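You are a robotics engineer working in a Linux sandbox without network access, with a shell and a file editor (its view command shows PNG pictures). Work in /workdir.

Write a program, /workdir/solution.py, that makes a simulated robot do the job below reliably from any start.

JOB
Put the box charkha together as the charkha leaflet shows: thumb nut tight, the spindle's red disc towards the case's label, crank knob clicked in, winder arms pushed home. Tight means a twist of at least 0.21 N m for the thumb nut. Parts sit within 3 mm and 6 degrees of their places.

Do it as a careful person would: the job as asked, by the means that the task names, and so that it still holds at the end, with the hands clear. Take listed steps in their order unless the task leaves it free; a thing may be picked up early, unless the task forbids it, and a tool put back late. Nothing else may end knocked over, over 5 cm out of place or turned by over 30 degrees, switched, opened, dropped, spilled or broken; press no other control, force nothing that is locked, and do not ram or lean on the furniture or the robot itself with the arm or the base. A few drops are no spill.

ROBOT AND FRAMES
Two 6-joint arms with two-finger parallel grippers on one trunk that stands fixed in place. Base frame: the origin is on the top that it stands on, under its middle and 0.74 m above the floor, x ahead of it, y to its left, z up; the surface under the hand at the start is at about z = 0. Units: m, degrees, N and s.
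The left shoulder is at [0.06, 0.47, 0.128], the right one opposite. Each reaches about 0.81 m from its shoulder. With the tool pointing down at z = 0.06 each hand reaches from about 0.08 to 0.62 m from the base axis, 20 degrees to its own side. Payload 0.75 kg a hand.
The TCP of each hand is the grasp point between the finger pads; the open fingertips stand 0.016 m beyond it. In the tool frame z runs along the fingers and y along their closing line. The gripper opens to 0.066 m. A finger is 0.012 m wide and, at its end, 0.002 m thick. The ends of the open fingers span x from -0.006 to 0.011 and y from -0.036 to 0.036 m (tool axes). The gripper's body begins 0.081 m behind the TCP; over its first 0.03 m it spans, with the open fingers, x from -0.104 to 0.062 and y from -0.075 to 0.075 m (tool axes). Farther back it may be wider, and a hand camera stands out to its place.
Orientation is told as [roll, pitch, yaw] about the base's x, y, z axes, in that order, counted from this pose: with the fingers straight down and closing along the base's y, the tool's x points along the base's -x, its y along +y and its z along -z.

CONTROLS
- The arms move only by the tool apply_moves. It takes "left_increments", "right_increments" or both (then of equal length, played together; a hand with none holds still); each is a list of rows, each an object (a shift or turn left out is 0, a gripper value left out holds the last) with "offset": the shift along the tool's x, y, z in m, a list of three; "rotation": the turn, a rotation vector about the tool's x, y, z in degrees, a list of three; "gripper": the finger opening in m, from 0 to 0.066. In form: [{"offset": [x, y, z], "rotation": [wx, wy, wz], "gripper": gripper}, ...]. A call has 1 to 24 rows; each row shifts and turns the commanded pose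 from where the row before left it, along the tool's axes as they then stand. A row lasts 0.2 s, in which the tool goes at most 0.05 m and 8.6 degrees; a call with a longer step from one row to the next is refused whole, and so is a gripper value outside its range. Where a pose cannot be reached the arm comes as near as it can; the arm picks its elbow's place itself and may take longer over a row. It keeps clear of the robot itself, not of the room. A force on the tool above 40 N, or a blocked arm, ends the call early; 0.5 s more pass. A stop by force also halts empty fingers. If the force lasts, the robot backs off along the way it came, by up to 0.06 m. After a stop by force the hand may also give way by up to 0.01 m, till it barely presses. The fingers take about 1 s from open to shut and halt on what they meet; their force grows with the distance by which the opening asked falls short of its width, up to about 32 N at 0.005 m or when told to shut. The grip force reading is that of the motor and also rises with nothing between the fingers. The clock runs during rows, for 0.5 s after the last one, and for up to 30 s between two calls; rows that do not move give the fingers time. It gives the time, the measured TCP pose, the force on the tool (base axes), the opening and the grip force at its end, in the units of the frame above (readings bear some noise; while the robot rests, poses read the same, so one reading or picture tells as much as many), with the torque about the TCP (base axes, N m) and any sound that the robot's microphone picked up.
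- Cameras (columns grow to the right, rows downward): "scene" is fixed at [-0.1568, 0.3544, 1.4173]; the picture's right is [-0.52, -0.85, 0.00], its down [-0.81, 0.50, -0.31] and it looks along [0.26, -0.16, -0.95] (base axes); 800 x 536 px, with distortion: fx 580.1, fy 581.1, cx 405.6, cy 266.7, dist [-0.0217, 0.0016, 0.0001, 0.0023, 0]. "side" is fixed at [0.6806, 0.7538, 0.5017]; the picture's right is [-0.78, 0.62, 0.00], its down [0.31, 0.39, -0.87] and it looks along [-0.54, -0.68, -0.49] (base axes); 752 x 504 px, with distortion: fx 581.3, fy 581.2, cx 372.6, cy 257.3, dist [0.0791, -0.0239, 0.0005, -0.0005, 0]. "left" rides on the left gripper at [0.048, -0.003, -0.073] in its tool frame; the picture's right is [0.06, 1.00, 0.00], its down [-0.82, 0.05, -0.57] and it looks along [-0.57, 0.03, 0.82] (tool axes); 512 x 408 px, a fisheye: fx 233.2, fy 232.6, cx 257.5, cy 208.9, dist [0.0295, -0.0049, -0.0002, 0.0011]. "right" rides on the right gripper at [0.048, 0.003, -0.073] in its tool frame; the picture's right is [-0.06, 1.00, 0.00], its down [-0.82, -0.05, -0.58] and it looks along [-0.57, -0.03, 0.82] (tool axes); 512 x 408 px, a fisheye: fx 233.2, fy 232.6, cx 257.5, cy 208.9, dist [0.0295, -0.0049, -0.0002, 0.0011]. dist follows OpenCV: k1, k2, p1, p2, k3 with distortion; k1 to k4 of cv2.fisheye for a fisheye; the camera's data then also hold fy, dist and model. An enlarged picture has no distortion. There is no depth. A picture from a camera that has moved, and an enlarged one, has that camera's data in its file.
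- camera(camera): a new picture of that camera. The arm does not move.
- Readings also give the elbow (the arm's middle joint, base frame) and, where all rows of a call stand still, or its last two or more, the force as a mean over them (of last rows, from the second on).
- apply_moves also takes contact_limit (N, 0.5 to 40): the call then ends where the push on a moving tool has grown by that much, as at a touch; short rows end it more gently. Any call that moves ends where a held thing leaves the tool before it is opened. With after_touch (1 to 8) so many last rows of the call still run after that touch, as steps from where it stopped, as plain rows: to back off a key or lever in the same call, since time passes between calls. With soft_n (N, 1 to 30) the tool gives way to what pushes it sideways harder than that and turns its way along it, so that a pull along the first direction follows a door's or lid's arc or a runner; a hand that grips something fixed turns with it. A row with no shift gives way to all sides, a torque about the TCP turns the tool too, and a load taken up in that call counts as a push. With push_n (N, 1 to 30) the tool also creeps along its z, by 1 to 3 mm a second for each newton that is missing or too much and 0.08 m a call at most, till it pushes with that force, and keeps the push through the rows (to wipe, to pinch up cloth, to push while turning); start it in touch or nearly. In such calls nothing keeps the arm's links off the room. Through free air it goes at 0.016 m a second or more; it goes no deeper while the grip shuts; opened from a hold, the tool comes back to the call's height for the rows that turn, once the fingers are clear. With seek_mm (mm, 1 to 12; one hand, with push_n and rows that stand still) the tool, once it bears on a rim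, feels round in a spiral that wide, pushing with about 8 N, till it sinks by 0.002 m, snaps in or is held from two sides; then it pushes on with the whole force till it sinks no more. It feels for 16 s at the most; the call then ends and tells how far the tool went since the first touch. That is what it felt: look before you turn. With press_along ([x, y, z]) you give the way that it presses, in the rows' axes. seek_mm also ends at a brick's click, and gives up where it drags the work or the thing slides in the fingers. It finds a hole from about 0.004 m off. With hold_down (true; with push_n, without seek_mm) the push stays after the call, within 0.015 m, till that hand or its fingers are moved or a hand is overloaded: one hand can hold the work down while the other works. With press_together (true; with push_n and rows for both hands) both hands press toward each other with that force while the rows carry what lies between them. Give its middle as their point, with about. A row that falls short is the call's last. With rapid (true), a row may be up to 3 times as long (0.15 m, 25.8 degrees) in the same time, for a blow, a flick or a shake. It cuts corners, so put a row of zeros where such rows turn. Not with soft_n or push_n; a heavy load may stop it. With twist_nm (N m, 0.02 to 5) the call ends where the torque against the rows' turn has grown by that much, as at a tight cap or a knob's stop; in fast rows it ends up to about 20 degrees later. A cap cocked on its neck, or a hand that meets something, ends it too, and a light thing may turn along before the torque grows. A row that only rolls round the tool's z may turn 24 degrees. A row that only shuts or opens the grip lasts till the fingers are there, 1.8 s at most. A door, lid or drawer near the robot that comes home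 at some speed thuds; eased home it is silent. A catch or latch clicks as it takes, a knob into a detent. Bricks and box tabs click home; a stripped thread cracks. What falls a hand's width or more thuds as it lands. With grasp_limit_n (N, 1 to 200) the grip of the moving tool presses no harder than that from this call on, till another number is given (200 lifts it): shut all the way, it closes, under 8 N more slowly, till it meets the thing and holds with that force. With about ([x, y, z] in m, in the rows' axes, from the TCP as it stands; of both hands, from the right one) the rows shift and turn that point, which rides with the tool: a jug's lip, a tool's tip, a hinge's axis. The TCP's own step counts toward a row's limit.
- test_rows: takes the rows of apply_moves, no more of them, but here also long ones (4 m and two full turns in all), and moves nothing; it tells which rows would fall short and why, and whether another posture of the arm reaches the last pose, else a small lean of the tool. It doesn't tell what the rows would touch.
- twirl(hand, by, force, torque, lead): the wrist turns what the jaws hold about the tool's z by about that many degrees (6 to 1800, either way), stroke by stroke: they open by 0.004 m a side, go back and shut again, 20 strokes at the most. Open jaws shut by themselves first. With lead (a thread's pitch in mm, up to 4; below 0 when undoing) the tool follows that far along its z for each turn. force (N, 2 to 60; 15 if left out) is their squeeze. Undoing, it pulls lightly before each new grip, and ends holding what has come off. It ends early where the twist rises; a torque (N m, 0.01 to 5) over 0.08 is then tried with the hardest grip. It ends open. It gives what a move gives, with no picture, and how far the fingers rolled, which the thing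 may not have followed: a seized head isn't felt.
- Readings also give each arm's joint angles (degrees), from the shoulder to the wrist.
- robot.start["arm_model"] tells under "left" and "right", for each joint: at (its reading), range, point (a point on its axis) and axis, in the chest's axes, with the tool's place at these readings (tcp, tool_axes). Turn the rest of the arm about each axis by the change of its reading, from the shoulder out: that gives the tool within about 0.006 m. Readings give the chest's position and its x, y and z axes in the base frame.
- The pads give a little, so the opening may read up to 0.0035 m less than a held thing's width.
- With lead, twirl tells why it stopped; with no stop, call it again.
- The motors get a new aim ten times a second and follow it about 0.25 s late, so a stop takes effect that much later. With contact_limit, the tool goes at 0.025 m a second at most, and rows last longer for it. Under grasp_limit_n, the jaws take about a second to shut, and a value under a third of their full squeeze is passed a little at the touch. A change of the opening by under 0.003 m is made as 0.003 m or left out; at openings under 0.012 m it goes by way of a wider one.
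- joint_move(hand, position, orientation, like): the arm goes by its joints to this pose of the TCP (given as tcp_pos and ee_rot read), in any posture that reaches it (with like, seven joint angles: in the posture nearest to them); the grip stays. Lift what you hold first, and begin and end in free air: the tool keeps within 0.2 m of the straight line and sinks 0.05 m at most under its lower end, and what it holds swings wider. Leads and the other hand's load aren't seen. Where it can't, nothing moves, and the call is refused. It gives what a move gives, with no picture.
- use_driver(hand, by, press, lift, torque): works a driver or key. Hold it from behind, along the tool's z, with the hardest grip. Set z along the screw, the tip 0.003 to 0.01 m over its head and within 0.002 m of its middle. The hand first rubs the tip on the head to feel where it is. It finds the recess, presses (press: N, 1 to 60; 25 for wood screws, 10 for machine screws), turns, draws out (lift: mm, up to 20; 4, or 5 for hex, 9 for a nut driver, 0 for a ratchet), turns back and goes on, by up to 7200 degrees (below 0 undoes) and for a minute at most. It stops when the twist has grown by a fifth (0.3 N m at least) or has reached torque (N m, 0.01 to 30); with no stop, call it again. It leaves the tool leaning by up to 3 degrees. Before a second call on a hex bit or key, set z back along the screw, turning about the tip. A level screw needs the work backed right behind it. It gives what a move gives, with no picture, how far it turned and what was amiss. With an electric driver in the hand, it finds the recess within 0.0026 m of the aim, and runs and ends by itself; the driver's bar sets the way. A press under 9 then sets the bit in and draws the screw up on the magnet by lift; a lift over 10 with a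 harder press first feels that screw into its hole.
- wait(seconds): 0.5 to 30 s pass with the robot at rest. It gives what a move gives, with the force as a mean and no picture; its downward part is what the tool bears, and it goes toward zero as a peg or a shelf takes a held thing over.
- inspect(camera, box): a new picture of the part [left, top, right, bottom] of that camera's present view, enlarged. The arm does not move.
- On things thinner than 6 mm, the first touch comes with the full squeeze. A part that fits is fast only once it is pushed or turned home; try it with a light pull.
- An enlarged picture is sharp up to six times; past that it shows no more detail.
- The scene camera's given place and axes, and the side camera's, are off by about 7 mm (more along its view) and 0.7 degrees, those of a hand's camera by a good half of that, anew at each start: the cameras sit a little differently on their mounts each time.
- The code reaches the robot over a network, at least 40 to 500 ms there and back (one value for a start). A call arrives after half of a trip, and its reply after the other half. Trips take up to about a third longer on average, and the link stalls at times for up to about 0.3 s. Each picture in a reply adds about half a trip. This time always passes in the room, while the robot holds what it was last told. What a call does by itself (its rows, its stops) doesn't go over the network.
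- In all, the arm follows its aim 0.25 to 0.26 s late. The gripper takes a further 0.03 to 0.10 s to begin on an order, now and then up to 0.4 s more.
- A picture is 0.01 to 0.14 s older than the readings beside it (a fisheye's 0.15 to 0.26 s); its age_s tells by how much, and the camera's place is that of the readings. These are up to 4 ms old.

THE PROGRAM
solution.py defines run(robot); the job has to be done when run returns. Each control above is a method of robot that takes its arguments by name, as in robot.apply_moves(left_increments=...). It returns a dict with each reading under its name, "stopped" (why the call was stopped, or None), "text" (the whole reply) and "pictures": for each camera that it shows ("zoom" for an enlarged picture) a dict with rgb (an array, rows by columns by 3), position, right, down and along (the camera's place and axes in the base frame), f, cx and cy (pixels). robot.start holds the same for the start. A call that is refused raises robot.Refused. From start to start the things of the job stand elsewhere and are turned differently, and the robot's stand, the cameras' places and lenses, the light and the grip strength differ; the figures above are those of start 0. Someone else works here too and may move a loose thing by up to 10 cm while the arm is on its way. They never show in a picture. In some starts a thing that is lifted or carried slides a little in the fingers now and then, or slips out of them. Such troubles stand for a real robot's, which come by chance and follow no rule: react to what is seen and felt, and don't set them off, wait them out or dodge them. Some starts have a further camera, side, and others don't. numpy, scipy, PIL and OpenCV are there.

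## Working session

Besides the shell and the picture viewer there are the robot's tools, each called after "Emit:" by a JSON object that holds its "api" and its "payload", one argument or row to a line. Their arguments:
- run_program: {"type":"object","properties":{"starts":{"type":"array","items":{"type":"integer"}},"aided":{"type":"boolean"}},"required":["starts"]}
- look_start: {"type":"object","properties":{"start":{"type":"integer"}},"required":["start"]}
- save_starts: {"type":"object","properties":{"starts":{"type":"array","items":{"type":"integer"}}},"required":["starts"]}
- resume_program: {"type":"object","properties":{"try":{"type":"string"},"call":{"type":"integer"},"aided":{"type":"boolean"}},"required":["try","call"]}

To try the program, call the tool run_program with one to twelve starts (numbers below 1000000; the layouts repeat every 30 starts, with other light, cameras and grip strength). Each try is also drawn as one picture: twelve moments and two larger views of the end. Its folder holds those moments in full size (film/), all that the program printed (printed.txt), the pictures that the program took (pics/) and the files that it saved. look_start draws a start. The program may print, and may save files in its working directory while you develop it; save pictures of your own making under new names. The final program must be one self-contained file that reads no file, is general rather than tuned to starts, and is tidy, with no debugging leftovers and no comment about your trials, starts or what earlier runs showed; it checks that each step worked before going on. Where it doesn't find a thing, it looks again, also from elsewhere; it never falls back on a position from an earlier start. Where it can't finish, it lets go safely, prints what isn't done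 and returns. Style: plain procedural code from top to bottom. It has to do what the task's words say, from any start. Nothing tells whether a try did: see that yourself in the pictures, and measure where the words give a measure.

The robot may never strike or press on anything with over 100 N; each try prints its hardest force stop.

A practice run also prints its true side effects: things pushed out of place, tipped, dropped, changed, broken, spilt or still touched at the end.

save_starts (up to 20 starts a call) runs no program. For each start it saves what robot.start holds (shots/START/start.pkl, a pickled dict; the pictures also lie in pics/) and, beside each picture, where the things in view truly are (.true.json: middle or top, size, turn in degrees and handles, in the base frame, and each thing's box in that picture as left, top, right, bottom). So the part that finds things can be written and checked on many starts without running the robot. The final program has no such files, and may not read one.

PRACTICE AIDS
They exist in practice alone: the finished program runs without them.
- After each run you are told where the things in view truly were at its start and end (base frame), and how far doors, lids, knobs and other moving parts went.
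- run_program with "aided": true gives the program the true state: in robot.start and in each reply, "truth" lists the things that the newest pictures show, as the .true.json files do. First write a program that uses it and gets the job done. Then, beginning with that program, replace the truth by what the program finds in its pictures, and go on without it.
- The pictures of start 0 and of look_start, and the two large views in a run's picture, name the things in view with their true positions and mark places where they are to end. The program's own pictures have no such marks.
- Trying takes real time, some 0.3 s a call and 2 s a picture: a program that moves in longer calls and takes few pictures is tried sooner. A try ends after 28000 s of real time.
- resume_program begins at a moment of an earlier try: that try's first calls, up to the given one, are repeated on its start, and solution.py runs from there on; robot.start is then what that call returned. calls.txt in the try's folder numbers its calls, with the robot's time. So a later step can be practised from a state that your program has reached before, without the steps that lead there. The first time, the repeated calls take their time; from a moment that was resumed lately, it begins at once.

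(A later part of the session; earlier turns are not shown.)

```bash
cd /workdir; ls; wc -l src/*.py dev/hooks.py; cat build.sh; ls runs | tail -20
```

```text
build.sh
dev
pics
runs
shots
solution.py
src
start0
  100 src/a_math.py
   90 src/b_solids.py
  131 src/c_models.py
  213 src/d_fit.py
  208 src/e_arm.py
  117 src/f_clear.py
   60 src/g_look.py
   60 src/h_calib.py
  207 src/i_find.py
   97 src/j_survey.py
  185 src/k_plan.py
  141 src/l_handle.py
  229 src/m_fitting.py
   70 src/n_steps.py
   41 dev/hooks.py
 1949 total
#!/bin/bash
# build.sh [dev script]: concatenates src into solution.py; "final" strips the debug lines
cd /workdir
if [ "$1" == final ]; then cat src/*.py | grep -v '#DBG' > solution.py
else cat src/*.py dev/hooks.py ${1:+dev/$1.py} > solution.py; fi
python3 -c "import ast;ast.parse(open('solution.py').read())" && wc -l solution.py
014_start28
015_start21
015_start28
016_start28
017_start28
018_start28
019_start14
019_start21
019_start28
020_start14
020_start19
020_start21
020_start28
021_start14
021_start17
021_start19
021_start21
021_start28
021_start6
022_start28
```

```bash
cd /workdir; cat src/a_math.py src/b_solids.py src/c_models.py
```

```text
"""Put the box charkha together, part by part, in the order of its leaflet.

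The hand cameras do all the measuring: 3D models of the parts, the case and the
fingers are fitted to the edges in their pictures.
"""
from functools import lru_cache

import numpy as np
import cv2
from scipy.optimize import least_squares
from scipy.spatial import ConvexHull, cKDTree
from scipy.spatial.transform import Rotation

MM = 1e-3
DEG = np.pi / 180
UP = np.array([0.0, 0.0, 1.0])
inv = np.linalg.inv
norm = np.linalg.norm


# ---------------------------------------------------------------- poses

def rot_x(a):
    c, s = np.cos(a), np.sin(a)
    return np.array([[1, 0, 0], [0, c, -s], [0, s, c]])


def rot_y(a):
    c, s = np.cos(a), np.sin(a)
    return np.array([[c, 0, s], [0, 1, 0], [-s, 0, c]])


def rot_z(a):
    c, s = np.cos(a), np.sin(a)
    return np.array([[c, -s, 0], [s, c, 0], [0, 0, 1]])


def rot(vector):
    return cv2.Rodrigues(np.asarray(vector, float))[0]


def rotvec(R):
    return Rotation.from_matrix(R[:3, :3]).as_rotvec()


def pose(R=np.eye(3), p=(0, 0, 0)):
    M = np.eye(4)
    M[:3, :3] = R
    M[:3, 3] = p
    return M


def shift(x, y, z):
    return pose(p=(x, y, z))


def twist(x):
    """Pose from a shift and a rotation vector."""
    return pose(rot(x[3:6]), x[:3])


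def untwist(M):
    return np.r_[M[:3, 3], rotvec(M)]


def apply(M, X):
    return np.asarray(X) @ M[:3, :3].T + M[:3, 3]


def unit(v):
    return v / (norm(v, axis=-1, keepdims=True) + 1e-15)


def wrap(a, period=2 * np.pi):
    return (a + period / 2) % period - period / 2


def heading(v):
    return np.arctan2(v[1], v[0])


def tilt_of(M):
    return np.arccos(np.clip(M[2, 2], -1, 1))


def turn_onto(a, b):
    """The shortest rotation that takes the direction a to the direction b."""
    axis = np.cross(a, b)
    return rot(unit(axis) * np.arctan2(norm(axis), np.dot(a, b)))


def about(point, R):
    """A rotation about a point."""
    return pose(R, point - R @ point)


def upright(p, yaw=0.0):
    return pose(rot_z(yaw), p)


# ---------------------------------------------------------------- solid models (sizes in mm)

def cell(normals, points, corners, colour):
    """A convex piece of a model: its planes, bounding sphere and colour."""
    corners = corners.reshape(-1, 3)
    middle = (corners.min(0) + corners.max(0)) / 2
    return {"planes": np.c_[normals, (normals * points).sum(1)], "corners": corners, "middle": middle,
            "radius": norm(corners - middle, axis=1).max(), "colour": np.r_[colour, 0.0][:4]}


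def loft(rings, colour):
    """A solid through parallel convex polygons. An edge is its two ends and its two face normals."""
    V = np.asarray(rings, float) * MM
    cap = unit(np.cross(V[0], np.roll(V[0], -1, 0)).sum(0))
    if cap @ (V[-1].mean(0) - V[0].mean(0)) < 0:
        V, cap = V[:, ::-1], -cap
    W = np.roll(V, -1, 1)
    n = unit(np.cross(W[1:] - V[:-1], V[1:] - W[:-1]))
    caps = np.tile(cap, (1, V.shape[1], 1))
    bands = np.concatenate([-caps, n, caps])
    edges = np.concatenate([np.stack([V, W, bands[:-1], bands[1:]], 2).reshape(-1, 4, 3),
                            np.stack([V[:-1], V[1:], n, np.roll(n, 1, 1)], 2).reshape(-1, 4, 3)])
    cells = [cell(np.vstack([n[k], -cap, cap]), np.vstack([V[k], V[k, 0], V[k + 1, 0]]), V[k:k + 2], colour)
             for k in range(len(V) - 1) if (V[k + 1, 0] - V[k, 0]) @ cap > 1e-6]
    return {"edges": edges, "cells": cells}


def rect(x0, x1, y0, y1, z):
    return [(x0, y0, z), (x1, y0, z), (x1, y1, z), (x0, y1, z)]


def circle(r, z, x=0.0, y=0.0, n=32):
    a = np.arange(n) * 2 * np.pi / n
    r = r * (1 + (np.pi / n) ** 2 / 3)
    return np.c_[x + r * np.cos(a), y + r * np.sin(a), np.full(n, z)]


def box(x0, x1, y0, y1, z0, z1, colour):
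    return loft([rect(x0, x1, y0, y1, z0), rect(x0, x1, y0, y1, z1)], colour)


def lathe(profile, colour, x=0.0, y=0.0, n=32):
    return loft([circle(r, z, x, y, n) for r, z in profile], colour)


def bulk(model):
    """The model as something that only hides what lies behind it."""
    return {"edges": model["edges"][:0], "cells": model["cells"]}


def opening(ring, normal, colour):
    """A hole's mouth, as a dark patch on a face."""
    ring, normal = np.asarray(ring, float), np.asarray(normal, float)
    patch = loft([ring - 0.1 * normal, ring + 0.02 * normal], colour)
    return {"edges": patch["edges"][len(ring):2 * len(ring)], "cells": patch["cells"]}


def join(*models):
    return {"edges": np.concatenate([m["edges"] for m in models]), "cells": sum((m["cells"] for m in models), [])}


def skin(model, gap=4 * MM):
    """Points all over a model's surface, about so far apart."""
    points = []
    for c in model["cells"]:
        low, high = c["corners"].reshape(2, -1, 1, 3)
        outlines = [low, high]
        for ring in (low, high):
            outlines += list(np.linspace(ring, ring.mean(0), 2 + int(norm(ring - ring.mean(0), axis=2).max() / gap)))
        outlines += list(np.linspace(low, high, 2 + int(norm(high - low, axis=2).max() / gap)))
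        for ring in outlines:
            side = np.roll(ring, 1, 0) - ring
            along = np.linspace(0, 1, 1 + int(norm(side, axis=2).max() / gap), endpoint=False)
            points.append((ring + along[:, None] * side).reshape(-1, 3))
    points = np.vstack(points)
    return points[np.unique(np.round(points / gap), axis=0, return_index=True)[1]]


def placed(model, M):
    R, p = M[:3, :3], M[:3, 3]
    edges = model["edges"] @ R.T
    edges[:, :2] += p
    cells = []
    for c in model["cells"]:
        n = c["planes"][:, :3] @ R.T
        cells.append(dict(c, planes=np.c_[n, c["planes"][:, 3] + n @ p], corners=apply(M, c["corners"]),
                          middle=apply(M, c["middle"])))
    return {"edges": edges, "cells": cells}


# ---------------------------------------------------------------- the kit and the gripper

CLOTH, HOLE, BLACK = (95, 115, 135), (45, 32, 22), (62, 60, 60)
TEAK, BEECH, ROSEWOOD, RED = (170, 115, 78), (225, 178, 112), (105, 64, 58), (215, 40, 45)
# A fourth value marks a metal: it mirrors what is round it, so its edges may show any step in tone.
STEEL, BRASS = (170, 158, 145, 1), (205, 165, 60, 1)
ALUMINIUM, MIRROR = (190, 188, 182, 1), (150, 160, 170, 1)

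FLOOR, RIM, STUD_X, TALL_X, SHORT_X = 16, 24.45, -108, -22, 105
STUD_TOP, TALL_TOP, SHORT_TOP = 42.3, 85.6, 66.2
HOLDER_HOLE, NOTCH_X, CRANK_X, DISC_TOP, SOCKET_Z = 22, -26, 48, 11.2, 31.5


def bore(r, z, x=0.0):
    return opening(circle(r, z, x, 0, 16), UP, HOLE)


def case_fittings():
    pins = [lathe([(2.8, FLOOR), (2.8, top - 2), (1.9, top)], STEEL, x, 0, 12)
            for x, top in ((STUD_X, STUD_TOP), (TALL_X, TALL_TOP), (SHORT_X, SHORT_TOP))]
    return join(*pins, *[box(-166, -126.4, y - 3.1, y + 3.1, FLOOR, 20.8, ROSEWOOD) for y in (-32.9, 32.9)])


def case_model():
    outer, inner = (-190.1, 190.1, -80, 80), (-183.2, 183.2, -73.15, 73.15)
    rims = loft([rect(*outer, 0), rect(*outer, RIM), rect(*inner, RIM + 1e-4), rect(*inner, FLOOR)], TEAK)
    boards = [box(*outer, 0, FLOOR, TEAK)]
    boards += [box(*outer[:2], inner[k], outer[k], 0, RIM, TEAK) for k in (2, 3)]
    boards += [box(inner[k], outer[k], *outer[2:], 0, RIM, TEAK) for k in (0, 1)]
    return join({"edges": rims["edges"][4:16], "cells": []}, *map(bulk, boards), case_fittings())


def holder_model():
    pieces = [box(-38, 38, -29, 29, 0, 11.7, BEECH), bore(3.55, 11.7, HOLDER_HOLE)]
    for s in (1, -1):
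        pieces.append(box(NOTCH_X - 10.9, NOTCH_X + 10.9, 21.05 * s, 29 * s, 11.7, 33.8, BEECH))
        pieces += [loft([rect(NOTCH_X + k * gap, NOTCH_X + k * 10.9, 21.05 * s, 29 * s, z)
                         for gap, z in ((2.1, 33.8), (2.1, 39.7), (5.9, 45.9))], BEECH) for k in (1, -1)]
    return join(*pieces)


def wheel_model(r, low, high, top):
    return join(lathe([(r, low), (r, high)], BEECH, n=56), lathe([(15, high + 0.7), (15, top - 0.7)], BEECH),
                bulk(lathe([(15, 0), (15, top - 1), (14, top)], BEECH)), bore(3.25, top))


def hub_model():
    socket = opening([(25, y, SOCKET_Z + z) for y, z in ((-6.3, -6.1), (6.3, -6.1), (6.3, 6.1), (-6.3, 6.1))],
                     (1, 0, 0), (15, 10, 10))
    return join(box(-25, 25, -25, 25, 20, 42, ROSEWOOD), lathe([(15, 0), (15, 20)], ROSEWOOD),
                *[placed(socket, upright((0, 0, 0), k * np.pi / 2)) for k in range(4)])


def winder_arm_model():
    bar = loft([[(x, -w, 6 - w), (x, w, 6 - w), (x, w, 6 + w), (x, -w, 6 + w)]
                for x, w in ((-44.1, 4.35), (-40, 6.08), (44.1, 6.08))], BEECH)
    return join(bar, lathe([(4.45, 12.08), (2.45, 27.7), (4.8, 36), (3.05, 39.1)], BEECH, 37.1, 0, 12))


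MODELS = {
    "case": case_model(),
    "spindle holder": holder_model(),
    "thumb nut": join(opening(circle(13.85, 17), UP, ALUMINIUM), bore(3.28, 17.05),
                      bulk(lathe([(13.85, 5), (13.85, 16.9)], MIRROR)), bulk(lathe([(7, 0), (7, 5)], MIRROR))),
    "spindle": join(lathe([(1.45, -42), (1.45, 80), (0.8, 82)], STEEL, n=8), lathe([(10.65, 36.1), (10.65, 38.1)], RED),
                    lathe([(5.5, -19), (6.75, -17.5), (6.75, -4), (4.95, 0), (6.75, 4), (6.75, 17.5), (5.5, 19)],
                          BLACK, n=16)),
    "brass bush": join(lathe([(8.4, 0), (8.98, 0.6), (8.98, 11.5), (8.4, 12.1)], BRASS), bore(3.28, 12.1)),
    "small wheel": wheel_model(44, 15.85, 24.2, 40),
    "large wheel": wheel_model(66, 1, DISC_TOP, 32),
    "crank knob": join(lathe([(1.7, 0), (2.87, 1.9), (2.87, 10)], STEEL, n=12),
                       lathe([(7.9, 10), (7.9, 13.1), (6.45, 17), (8.93, 26.1), (8.85, 36.8), (5, 41)], RED, n=20)),
    "winder hub": hub_model(),
    "winder arm": winder_arm_model(),
    "spindle rest": join(box(-32, 32, -18, 18, 0, 7.3, TEAK),
                         *[box(21 * s, 29 * s, 2.2 * k, 10 * k, 7.3, 24.8, TEAK) for s in (1, -1) for k in (1, -1)]),
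    "knob block": join(box(-30, 30, -20, 20, 0, 20, TEAK), bore(3.5, 20)),
    "mast": lathe([(50, 0), (50, 45), (28, 65), (28, 400)], BLACK, n=12),
    "arm base": lathe([(103, 0), (103, 15), (78, 30), (78, 160)], BLACK, n=16),
}
ON_REST = pose(rot_y(np.pi / 2), (0, 0, 21.3 * MM))
ROUND = ("thumb nut", "brass bush", "small wheel", "large wheel", "crank knob", "spindle")


@lru_cache(None)
def skin_of(kind):
    return skin(MODELS[kind], {"mast": 12, "arm base": 12, "case": 5}.get(kind, 3.5) * MM)


@lru_cache(None)
def middle_of(kind):
    return skin_of(kind).mean(0) * ((0, 0, 1) if kind in ROUND else 1)


@lru_cache(None)
def stances(kind):
    """The poses in which a part can lie on a flat top, its middle over the origin; the usual one first."""
    planes = ConvexHull(np.vstack([c["corners"] for c in MODELS[kind]["cells"]])).equations
    down, height = planes[:, :3], -(planes[:, :3] @ middle_of(kind) + planes[:, 3])
    steady = (height / np.maximum(down @ down.T, 1e-9)).min(1) > height - 1e-6
    upright_first = down[:, 2] < -0.999 if kind not in ("crank knob", "spindle") else 0
    found = []
    for k in np.argsort(height - upright_first):
        if steady[k] and not any(abs(down[k, 2] + M[2, 2]) < 0.1 if kind in ROUND else -M[2, :3] @ down[k] > 0.96
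                                 for M in found):
            R = turn_onto(down[k], -UP) if down[k, 2] < 0.999 else rot_x(np.pi)
            found.append(pose(R, UP * height[k] - R @ middle_of(kind)))
    return found


def finger(side, g):
    return loft([rect(-20.3, 17.8, side * (g / 2 + 5.1), side * (g / 2 + 25.2), -35),
                 rect(-1.9, 8, side * g / 2, side * (g / 2 + 1.5), 15.9)], BLACK)


@lru_cache(64)
def seen_fingers(g):
    """The fingers at an opening of g mm as the hand camera sees them, in the tool's frame."""
    return join(*[dict(finger(s, g), edges=finger(s, g)["edges"][4:]) for s in (1, -1)],
                *[bulk(box(-30, 28, s * (g / 2 + 5), s * (g / 2 + 70), -68, -27, BLACK)) for s in (1, -1)])


@lru_cache(64)
def gripper(g):
    """The room that the hand takes at an opening of g mm, with some to spare round its body."""
    return join(*[finger(s, g) for s in (1, -1)],
                *[box(-26, 24, s * (g / 2 + 4), s * (g / 2 + 44), -81, -30, BLACK) for s in (1, -1)],
                box(-110, 67, -80, 80, -150, -76, BLACK), box(28, 68, -22, 22, -81, -66, BLACK),
                box(-40, 40, -40, 40, -240, -150, BLACK))
```

```bash
cd /workdir; cat src/d_fit.py src/e_arm.py
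```

```text
# ---------------------------------------------------------------- fitting models to pictures

def pixels(view, X):
    """Where points of the camera's frame lie in the picture."""
    x, y, z = X[..., 0], X[..., 1], X[..., 2]
    if view.get("model") == "fisheye":
        r = np.hypot(x, y) + 1e-12
        t = np.arctan2(r, z)
        k1, k2, k3, k4 = view["dist"]
        s = t * (1 + t * t * (k1 + t * t * (k2 + t * t * (k3 + t * t * k4)))) / r
    else:
        s = 1 / np.maximum(z, 1e-3)
    return np.stack([view["cx"] + view["f"] * s * x, view["cy"] + view.get("fy", view["f"]) * s * y], -1)


def pixel_rays(view):
    """The direction of each pixel of a fisheye picture, in the camera's frame."""
    h, w = view["rgb"].shape[:2]
    x, y = np.meshgrid((np.arange(w) - view["cx"]) / view["f"], (np.arange(h) - view["cy"]) / view["fy"])
    r, t = np.hypot(x, y) + 1e-12, np.linspace(0, 1.55, 300)
    t = np.interp(r, (pixels(view, np.c_[np.sin(t), 0 * t, np.cos(t)])[:, 0] - view["cx"]) / view["f"], t)
    return np.stack([np.sin(t) * x / r, np.sin(t) * y / r, np.cos(t)], -1).astype(np.float32)


def in_picture(view, u, margin=4):
    h, w = view["rgb"].shape[:2]
    ok = (u[..., 0] > margin) & (u[..., 0] < w - 1 - margin) & (u[..., 1] > margin) & (u[..., 1] < h - 1 - margin)
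    if view.get("model") == "fisheye":
        ok &= np.hypot(u[..., 0] - view["cx"], u[..., 1] - view["cy"]) < 0.48 * w - margin
    return ok


def tones(rgb):
    """Brightness and two hue channels, on a log scale so that shadows change only the first."""
    g = np.log(np.asarray(rgb, np.float32) + 24)
    return np.stack([g.mean(-1) / 0.3, (g[..., 0] - g[..., 2]) / 0.22, (g[..., 0] - g[..., 1]) / 0.18], -1)


def cast(scene, eye, rays):
    """Distance to, and shaded colour of, the first solid along each ray."""
    depth = np.full(len(rays), 9.0)
    colour = np.tile(np.r_[CLOTH, 0.0], (len(rays), 1))
    for model, M in scene:
        R = M[:3, :3]
        o, d = (eye - M[:3, 3]) @ R, rays @ R
        for c in model["cells"]:
            to = c["middle"] - o
            near = np.flatnonzero(to @ to - np.maximum(d @ to, 0) ** 2 < c["radius"] ** 2)
            if len(near) == 0:
                continue
            n = c["planes"][:, :3]
            rate = d[near] @ n.T
            t = (c["planes"][:, 3] - n @ o) / np.where(rate == 0, 1e-12, rate)
            entry = np.where(rate < 0, t, -1.0)
            face = entry.argmax(1)
            first = entry[np.arange(len(near)), face]
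            hit = (first > 0) & (first < np.where(rate >= 0, t, 9.0).min(1)) & (first < depth[near])
            depth[near[hit]] = first[hit]
            colour[near[hit]] = c["colour"] * (0.5 + 0.5 * np.maximum(n[face[hit]] @ R[2], -0.3))[:, None]
    return depth, colour


def outline(model, M, view, others=(), gap=5.0, most=450):
    """Sample points on the model's visible edges, with the step in tone expected across each."""
    C = view["pose"]
    eye, E = C[:3, 3], model["edges"]
    to_eye = apply(inv(M), eye) - E[:, 0]
    front, front2 = (to_eye * E[:, 2]).sum(1) > 0, (to_eye * E[:, 3]).sum(1) > 0
    index = np.flatnonzero((front != front2) | (front & ((E[:, 2] * E[:, 3]).sum(1) < 0.87)))
    K = inv(C) @ M
    steps = np.linspace(0, 1, 9)
    ends = apply(K, E[index, :1] + steps[:, None] * (E[index, 1:2] - E[index, :1]))
    u = pixels(view, ends)
    seen = in_picture(view, u, -60) & (ends[..., 2] > 0.01)
    length = np.minimum(norm(np.diff(u, axis=1), axis=2), 300) * (seen[:, 1:] | seen[:, :-1])
    total = np.r_[0, np.cumsum(length)]
    gap = max(gap, total[-1] / (2 * most))
    at = np.arange(gap / 2, total[-1], gap)
    k = np.searchsorted(total, at) - 1
    edge, part = index[k // 8], (k % 8 + (at - total[k]) / (total[k + 1] - total[k])) / 8
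    X = E[edge, 0] + part[:, None] * (E[edge, 1] - E[edge, 0])
    D = unit(E[edge, 1] - E[edge, 0])
    ok = in_picture(view, pixels(view, apply(K, X)))
    X, D = X[ok], D[ok]
    to = apply(M, X) - eye
    ray = unit(to)
    across = unit(np.cross(ray, D @ M[:3, :3].T)) / view["f"]
    scene = [(model, M), *others, *[hider for hider in view["hiders"] if hider[0] is not model]]
    depth, colour = cast(scene, eye, np.vstack([unit(ray + across), unit(ray - across)]))
    depth, colour = depth.reshape(2, -1), colour.reshape(2, -1, 4)
    step = tones(colour[0, :, :3]) - tones(colour[1, :, :3])
    matt = colour[..., 3:].max(0) == 0
    slack = 0.6 * MM + 4 * norm(to, axis=1) / view["f"]
    ok = (depth.max(0) > norm(to, axis=1) - slack) & (depth.min(0) > norm(to, axis=1) - 6 * slack)
    ok &= norm(step, axis=1) > 0.4
    return {"X": X[ok], "D": D[ok], "step": unit(step * matt)[ok], "weight": np.minimum(1, norm(step[ok], axis=1) / 2)}


def linearise(samples, M, view):
    """Pixels and normals of the samples, and how the pixels move with a twist of the model."""
    K = inv(view["pose"]) @ M
    X = samples["X"]
    P = apply(K, X)
    u = pixels(view, P)
    J = np.stack([(pixels(view, P + 1e-6 * K[:3, a]) - u) / 1e-6 for a in range(3)], 2)
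    tangent = unit((J @ samples["D"][..., None])[..., 0])
    return u, np.c_[-tangent[:, 1], tangent[:, 0]], np.concatenate([J, np.cross(X[:, None], J)], 2)


def toned(view, level=0):
    """The picture's tones, halved in size so many times."""
    levels = view.setdefault("tones", [])
    while len(levels) <= level:
        levels.append(cv2.pyrDown(levels[-1]) if levels else tones(view["rgb"]))
    return levels[level]


def strength(change, step):
    """How much of a measured change in tone goes with the expected step; with none expected, most of it."""
    return (change * step).sum(-1) + 0.75 * norm(change, axis=-1) * ~step.any(-1)


def likeness(change, step):
    """How well measured changes in tone agree with the expected steps, from 0 to 1."""
    along = np.maximum(strength(change, step), 0) ** 2
    return along / (along + 0.25) * along / ((change * change).sum(-1) + 1e-6)


def read_at(image, u):
    u = u.astype(np.float32)
    return cv2.remap(image, u[..., 0], u[..., 1], cv2.INTER_LINEAR, borderMode=cv2.BORDER_REPLICATE)


def search(sets, M, spread, rng, count=700):
    """A coarse-to-fine random search for the twist that lays the samples on like edges."""
    lin = []
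    for view, samples in sets:
        pick = slice(None, None, 1 + len(samples["X"]) * len(sets) // 160)
        lin.append((view, samples["step"][pick].astype(np.float32), samples["weight"][pick],
                    *[a[pick] for a in linearise(samples, M, view)]))
    x = rng.standard_normal((count, 6)) @ spread.T
    x[0], size, to_sigma = 0, 1.0, inv(spread)
    while True:
        score, finest = -0.01 * (norm(x @ to_sigma.T, axis=1) ** 2) / 6, True
        for view, step, weight, u, n, J in lin:
            reach = size * np.sqrt(((n[:, None] @ J @ spread) ** 2).sum((1, 2)).mean())
            level = int(np.clip(np.ceil(np.log2(reach / 3.5)), 0, 4))
            finest &= reach < 1.6
            at = (u + (x @ J.reshape(-1, 6).T).reshape(len(x), -1, 2)) / 2 ** level
            image = toned(view, level)
            change = read_at(image, at + 1.3 * n) - read_at(image, at - 1.3 * n)
            score += likeness(change, step) @ weight / weight.sum() / len(lin)
        best = x[np.argsort(-score)[:12]]
        if finest or size < 0.02:
            return best[0]
        size /= 2
        x = best[np.arange(count // 2) % 12] + size * rng.standard_normal((count // 2, 6)) @ spread.T
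        x[:12] = best


def edge_offsets(view, samples, u, n, reach):
    """For each sample, the distance along its normal to the likeliest edge, and that edge's likeness."""
    s = np.arange(-reach - 3, reach + 3.01, 0.5)
    line = u[:, None] + s[:, None] * n[:, None]
    side = 1.5 * np.c_[n[:, 1], -n[:, 0]][:, None]
    profile = sum(read_at(toned(view), line + k * side) for k in (-1, 0, 1)) / 3
    k = np.arange(-5, 6) * 0.5
    kernel = k * np.exp(-k * k / 1.3)
    change = cv2.filter2D(profile, -1, (3 * kernel / (kernel @ k))[None].astype(np.float32))[:, 5:-5]
    s = s[6:-6]
    along = strength(change, samples["step"][:, None])
    peak = (along[:, 1:-1] > along[:, :-2]) & (along[:, 1:-1] >= along[:, 2:])
    like = likeness(change[:, 1:-1], samples["step"][:, None]) * peak
    j, i = (like * np.exp(-(s / reach) ** 2)).argmax(1), np.arange(len(u))
    a, b, c = along[i, j], along[i, j + 1], along[i, j + 2]
    return s[j] + np.clip(0.25 * (a - c) / np.minimum(a - 2 * b + c, -1e-6), -0.5, 0.5), like[i, j]


def fit(model, start, views, sigma, others=(), coarse=True):
    """Fit a model to pictures. sigma says how far it may be from start, along and about its own axes.

    Returns the pose, the share of its outline that lies on like edges, and the pose's covariance.
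    """
    spread = np.diag(sigma) if np.ndim(sigma) == 1 else sigma
    prior = inv(spread @ spread.T)
    M, H, score = start, prior, 0.0
    for stage, reaches in enumerate([(), (4, 3), (2.5, 2, 2)]):
        if stage == 0 and not coarse:
            continue
        sets = [(v, outline(v.get("subject", model), M, v, others)) for v in views]
        sets = [(v, s) for v, s in sets if len(s["X"]) >= 8]
        if not sets:
            return start, 0.0, inv(prior)
        if stage == 0:
            M = M @ twist(search(sets, M, spread, np.random.default_rng(0)))
        for reach in reaches:
            rows = []
            for view, samples in sets:
                u, n, J = linearise(samples, M, view)
                d, like = edge_offsets(view, samples, u, n, reach)
                rows.append(np.c_[(n[:, None] @ J)[:, 0], d, like, samples["weight"]])
            rows = np.vstack(rows)
            J, d, like, weight = rows[:, :6], *rows[:, 6:].T
            x, away = np.zeros(6), untwist(inv(start) @ M)
            for _ in range(4):
                w = like * weight / (1 + ((d - J @ x) / (0.35 * reach)) ** 2) ** 2
                H = prior + J.T @ (J * w[:, None])
                x = np.linalg.solve(H, J.T @ (w * d) - prior @ away)
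            M = M @ twist(x)
            score = np.average(np.minimum(1, like / 0.4) * (np.abs(d - J @ x) < 1.2), weights=weight)
    return M, score, inv(H)


# ---------------------------------------------------------------- the arms

DOWN = np.diag([-1.0, 1.0, -1.0])
UPPER_ARM, FOREARM, HAND = np.array([0.05955, 0, 0.3]), 0.3, 0.1997
LOWEST = np.radians([-76, -100, 19, -165, 10, -173])
HIGHEST = np.radians([76, 69, 172, 165, 124, 173])
LEEWAY = np.radians([2, 2, 11, 5, 3, 6])
OPEN = 66

arms = {}


class Trouble(Exception):
    """An attempt at a step did not work out."""


def links(arm, q):
    """The elbow, the wrist and the tool's pose for the joint angles q."""
    R = rot_z(q[0]) @ rot_y(q[1])
    elbow = arm["shoulder"] + R @ UPPER_ARM
    R = R @ rot_y(q[2])
    wrist = elbow + R[:, 2] * FOREARM
    R = R @ rot_z(q[3]) @ rot_y(q[4]) @ rot_z(q[5])
    return elbow, wrist, pose(R, wrist + R[:, 2] * HAND)


def joint_angles(arm, M):
    w = M[:3, 3] - M[:3, 2] * HAND - arm["shoulder"]
    d, upper, crank = norm(w), norm(UPPER_ARM), np.arctan2(UPPER_ARM[0], UPPER_ARM[2])
    bend = np.arccos(max(-1, min(1, (d * d - upper ** 2 - FOREARM ** 2) / (2 * upper * FOREARM))))
    lean = np.arctan2(np.hypot(w[0], w[1]), w[2]) - np.arctan2(FOREARM * np.sin(bend), upper + FOREARM * np.cos(bend))
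    W = (rot_z(heading(w)) @ rot_y(lean + bend)).T @ M[:3, :3]
    return np.array([heading(w), lean - crank, bend + crank, np.arctan2(W[1, 2], W[0, 2]),
                     np.arccos(max(-1, min(1, W[2, 2]))), np.arctan2(W[2, 1], -W[2, 0])])


def tool_pose(arm, q=None):
    """Where the tool truly is when the joints read q, by the arm's calibration."""
    return shift(*arm["errors"][6:]) @ links(arm, (arm["q"] if q is None else q) + arm["errors"][:6])[2]


def aim(arm, M):
    """The joint readings at which the tool truly is at M."""
    return joint_angles(arm, shift(*-arm["errors"][6:]) @ M) - arm["errors"][:6]


def in_range(q, spare=0.0):
    return bool((q > LOWEST + spare * LEEWAY).all() and (q < HIGHEST - spare * LEEWAY).all())


def droop(q):
    """How far each joint's command lies from the middle of the band in which its friction holds it."""
    return np.radians([0, -0.6 - np.sin(q[1] + 0.2), -0.48 * np.sin(q[1] + q[2]), 0, 0, 0])


def friction(q):
    """How far each joint trails its command while it turns."""
    return np.radians([0.33, 0.55 + 0.3 * abs(np.sin(q[1] + 0.2)), 0.42, 0.14, 0.18, 0.28])


def take_readings(reply):
    for name, arm in arms.items():
        R = Rotation.from_euler("xyz", reply[name + "_ee_rot"], degrees=True).as_matrix()
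        arm["q"] = joint_angles(arm, pose(R @ DOWN, reply[name + "_tcp_pos"]))
        arm["width"] = reply[name + "_grip_width"] / MM
        arm["force"], arm["torque"] = np.array(reply[name + "_contact_force"]), np.array(reply[name + "_ft_torque"])
    return reply


def set_up_arms(robot):
    arms.clear()
    for name in ("left", "right"):
        shoulder = np.add(robot.start["arm_model"][name]["point"][1], robot.start["chest position"])
        arms[name] = {"name": name, "robot": robot, "shoulder": shoulder, "errors": np.zeros(9), "trim": np.zeros(6),
                      "opening": OPEN, "held": None, "sightings": []}
    take_readings(robot.start)
    for name, arm in arms.items():
        arm["lens"] = dict(robot.start["pictures"][name])
        arm["mount"], arm["rays"] = inv(tool_pose(arm)) @ camera_pose(arm["lens"]), pixel_rays(arm["lens"])
        lose_command(arm)


def lose_command(arm):
    """After a stop the commanded pose is the measured one, but only roughly so."""
    arm["command"], arm["exact"] = arm["q"], False


def renew_command(arm):
    """In free air, set the commanded pose anew if it is known only roughly."""
    if arm["exact"]:
        return
    q = np.clip(arm["q"] + droop(arm["q"]), LOWEST, HIGHEST)
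    M = links(arm, q)[2]
    try:
        take_readings(arm["robot"].joint_move(
            hand=arm["name"], position=M[:3, 3].tolist(),
            orientation=Rotation.from_matrix(M[:3, :3] @ DOWN).as_euler("xyz", degrees=True).tolist()))
        arm["command"], arm["exact"] = q, True
    except arm["robot"].Refused:
        pass


def play(arm, commands, **options):
    """Take the commanded joint angles through these values, a row each or more. Returns the last reply."""
    rows, last = [], arm["command"]
    for command in commands:
        count = 1
        while True:
            poses = [links(arm, q)[2] for q in np.linspace(last, command, count + 1)]
            steps = [untwist(inv(A) @ B) for A, B in zip(poses, poses[1:])]
            if all(norm(s[:3]) < 0.045 and norm(s[3:]) < 8.4 * DEG for s in steps):
                break
            count += 1 + count // 8
        rows += [{"offset": s[:3].tolist(), "rotation": np.degrees(s[3:]).tolist()} for s in steps]
        last = command
    if arm["opening"] != arm.get("told"):
        rows[len(rows) > 1]["gripper"] = arm["opening"] * MM
        arm["told"] = arm["opening"]
    for k in range(0, len(rows), 24):
        reply = take_readings(arm["robot"].apply_moves(**{arm["name"] + "_increments": rows[k:k + 24]}, **options))
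        if reply["stopped"] or "out of reach" in reply["text"]:
            lose_command(arm)
            note("cut short", arm["name"], reply["stopped"], [t for t in reply["text"].split("\n") if "reach" in t])  #DBG
            reply["stopped"] = reply["stopped"] or "out of reach"
            return reply
    arm["command"] = last
    if "push_n" in options:
        lose_command(arm)
    return reply


def follow(arm, path, **options):
    """Lead the joints along a path of readings, allowing for their droop and friction."""
    commands = []
    for before, q in zip([arm["q"], *path], path):
        step = q - before
        way = np.clip(step / (0.06 * np.abs(step).max() + 1e-9), -1, 1)
        commands.append(q + droop(q) + arm["trim"] + way * friction(q))
    return play(arm, commands + commands[-1:], **options)


def slide(arm, goal, step=0.02, start=None, **options):
    """Move the tool in a straight line."""
    start = tool_pose(arm) if start is None else start
    way, turn = goal[:3, 3] - start[:3, 3], rotvec(inv(start) @ goal)
    count = int(max(norm(way) / step, norm(turn) / (8 * DEG))) + 1
    path = [aim(arm, pose(start[:3, :3] @ rot(turn * s), start[:3, 3] + way * s))
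            for s in np.arange(1, count + 1) / count]
    if not all(in_range(q) for q in path):
        raise Trouble("a straight move is out of reach")
    return follow(arm, path, **options)


def move(arm, goal, step=0.02, start=None):
    """The same, where nothing should be in the way."""
    stopped = slide(arm, goal, step, start)["stopped"]
    if stopped:
        raise Trouble("the %s hand was stopped (%s)" % (arm["name"], stopped))


def approach(arm, goal, way, beyond=0.0):
    """Draw back, then run up to the goal along way, and so far past it, with every joint turning one way."""
    q = aim(arm, goal)
    run_up = aim(arm, shift(*-way * 10 * MM) @ goal) - q
    run_up = np.where(np.abs(run_up) < 0.5 * DEG, np.where(run_up < 0, -0.5, 0.5) * DEG, run_up)
    path = [q + run_up * s for s in (1, 1, 0.7, 0.4, 0.15, 0)]
    path += [aim(arm, shift(*way * d) @ goal) for d in np.linspace(0, beyond, 1 + int(beyond / (2 * MM)))[1:]]
    if not all(in_range(q) for q in path):
        raise Trouble("the place is out of reach")
    stopped = follow(arm, path)["stopped"]
    if stopped:
        raise Trouble("the %s hand was stopped (%s)" % (arm["name"], stopped))


def settle(arm, goal, way, tolerance):
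    """Approach the goal again and again, trimming the command, until the joints' friction leaves the tool in line."""
    q = aim(arm, goal)
    for attempt in range(3):
        approach(arm, goal, way)
        off = tool_pose(arm)[:3, 3] - goal[:3, 3]
        aside, turned = norm(off - way * (off @ way)), norm(rotvec(inv(goal) @ tool_pose(arm)))
        note("    settle", off / MM, turned / DEG, (arm["q"] - q) / DEG)  #DBG
        arm["trim"] = np.clip(arm["trim"] + (q - arm["q"]) / (attempt + 2), -2 * DEG, 2 * DEG)
        if max(aside, 0.07 * turned, abs(off @ way) / 2) < tolerance:
            return


def roll(arm, angle, pace=22 * DEG, **options):
    """Turn the wrist alone. Returns why it was stopped, or None."""
    count = int(abs(angle) / pace) + 1
    rows = [{"rotation": [0, 0, float(angle / count / DEG)]}] * count
    reply = take_readings(arm["robot"].apply_moves(**{arm["name"] + "_increments": rows}, **options))
    arm["command"] = arm["command"] + angle * np.eye(6)[5]
    if reply["stopped"]:
        lose_command(arm)
    return reply["stopped"]


def rest(arm, seconds=0.5):
    return take_readings(arm["robot"].wait(seconds=seconds))


def set_fingers(arm, width, slack=True):
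    """Open or shut the fingers; with the arm slack, it does not spring when they let go."""
    arm["opening"] = width
    return play(arm, [arm["q"] + droop(arm["q"]) if slack and arm["exact"] else arm["command"]] * 2)
```

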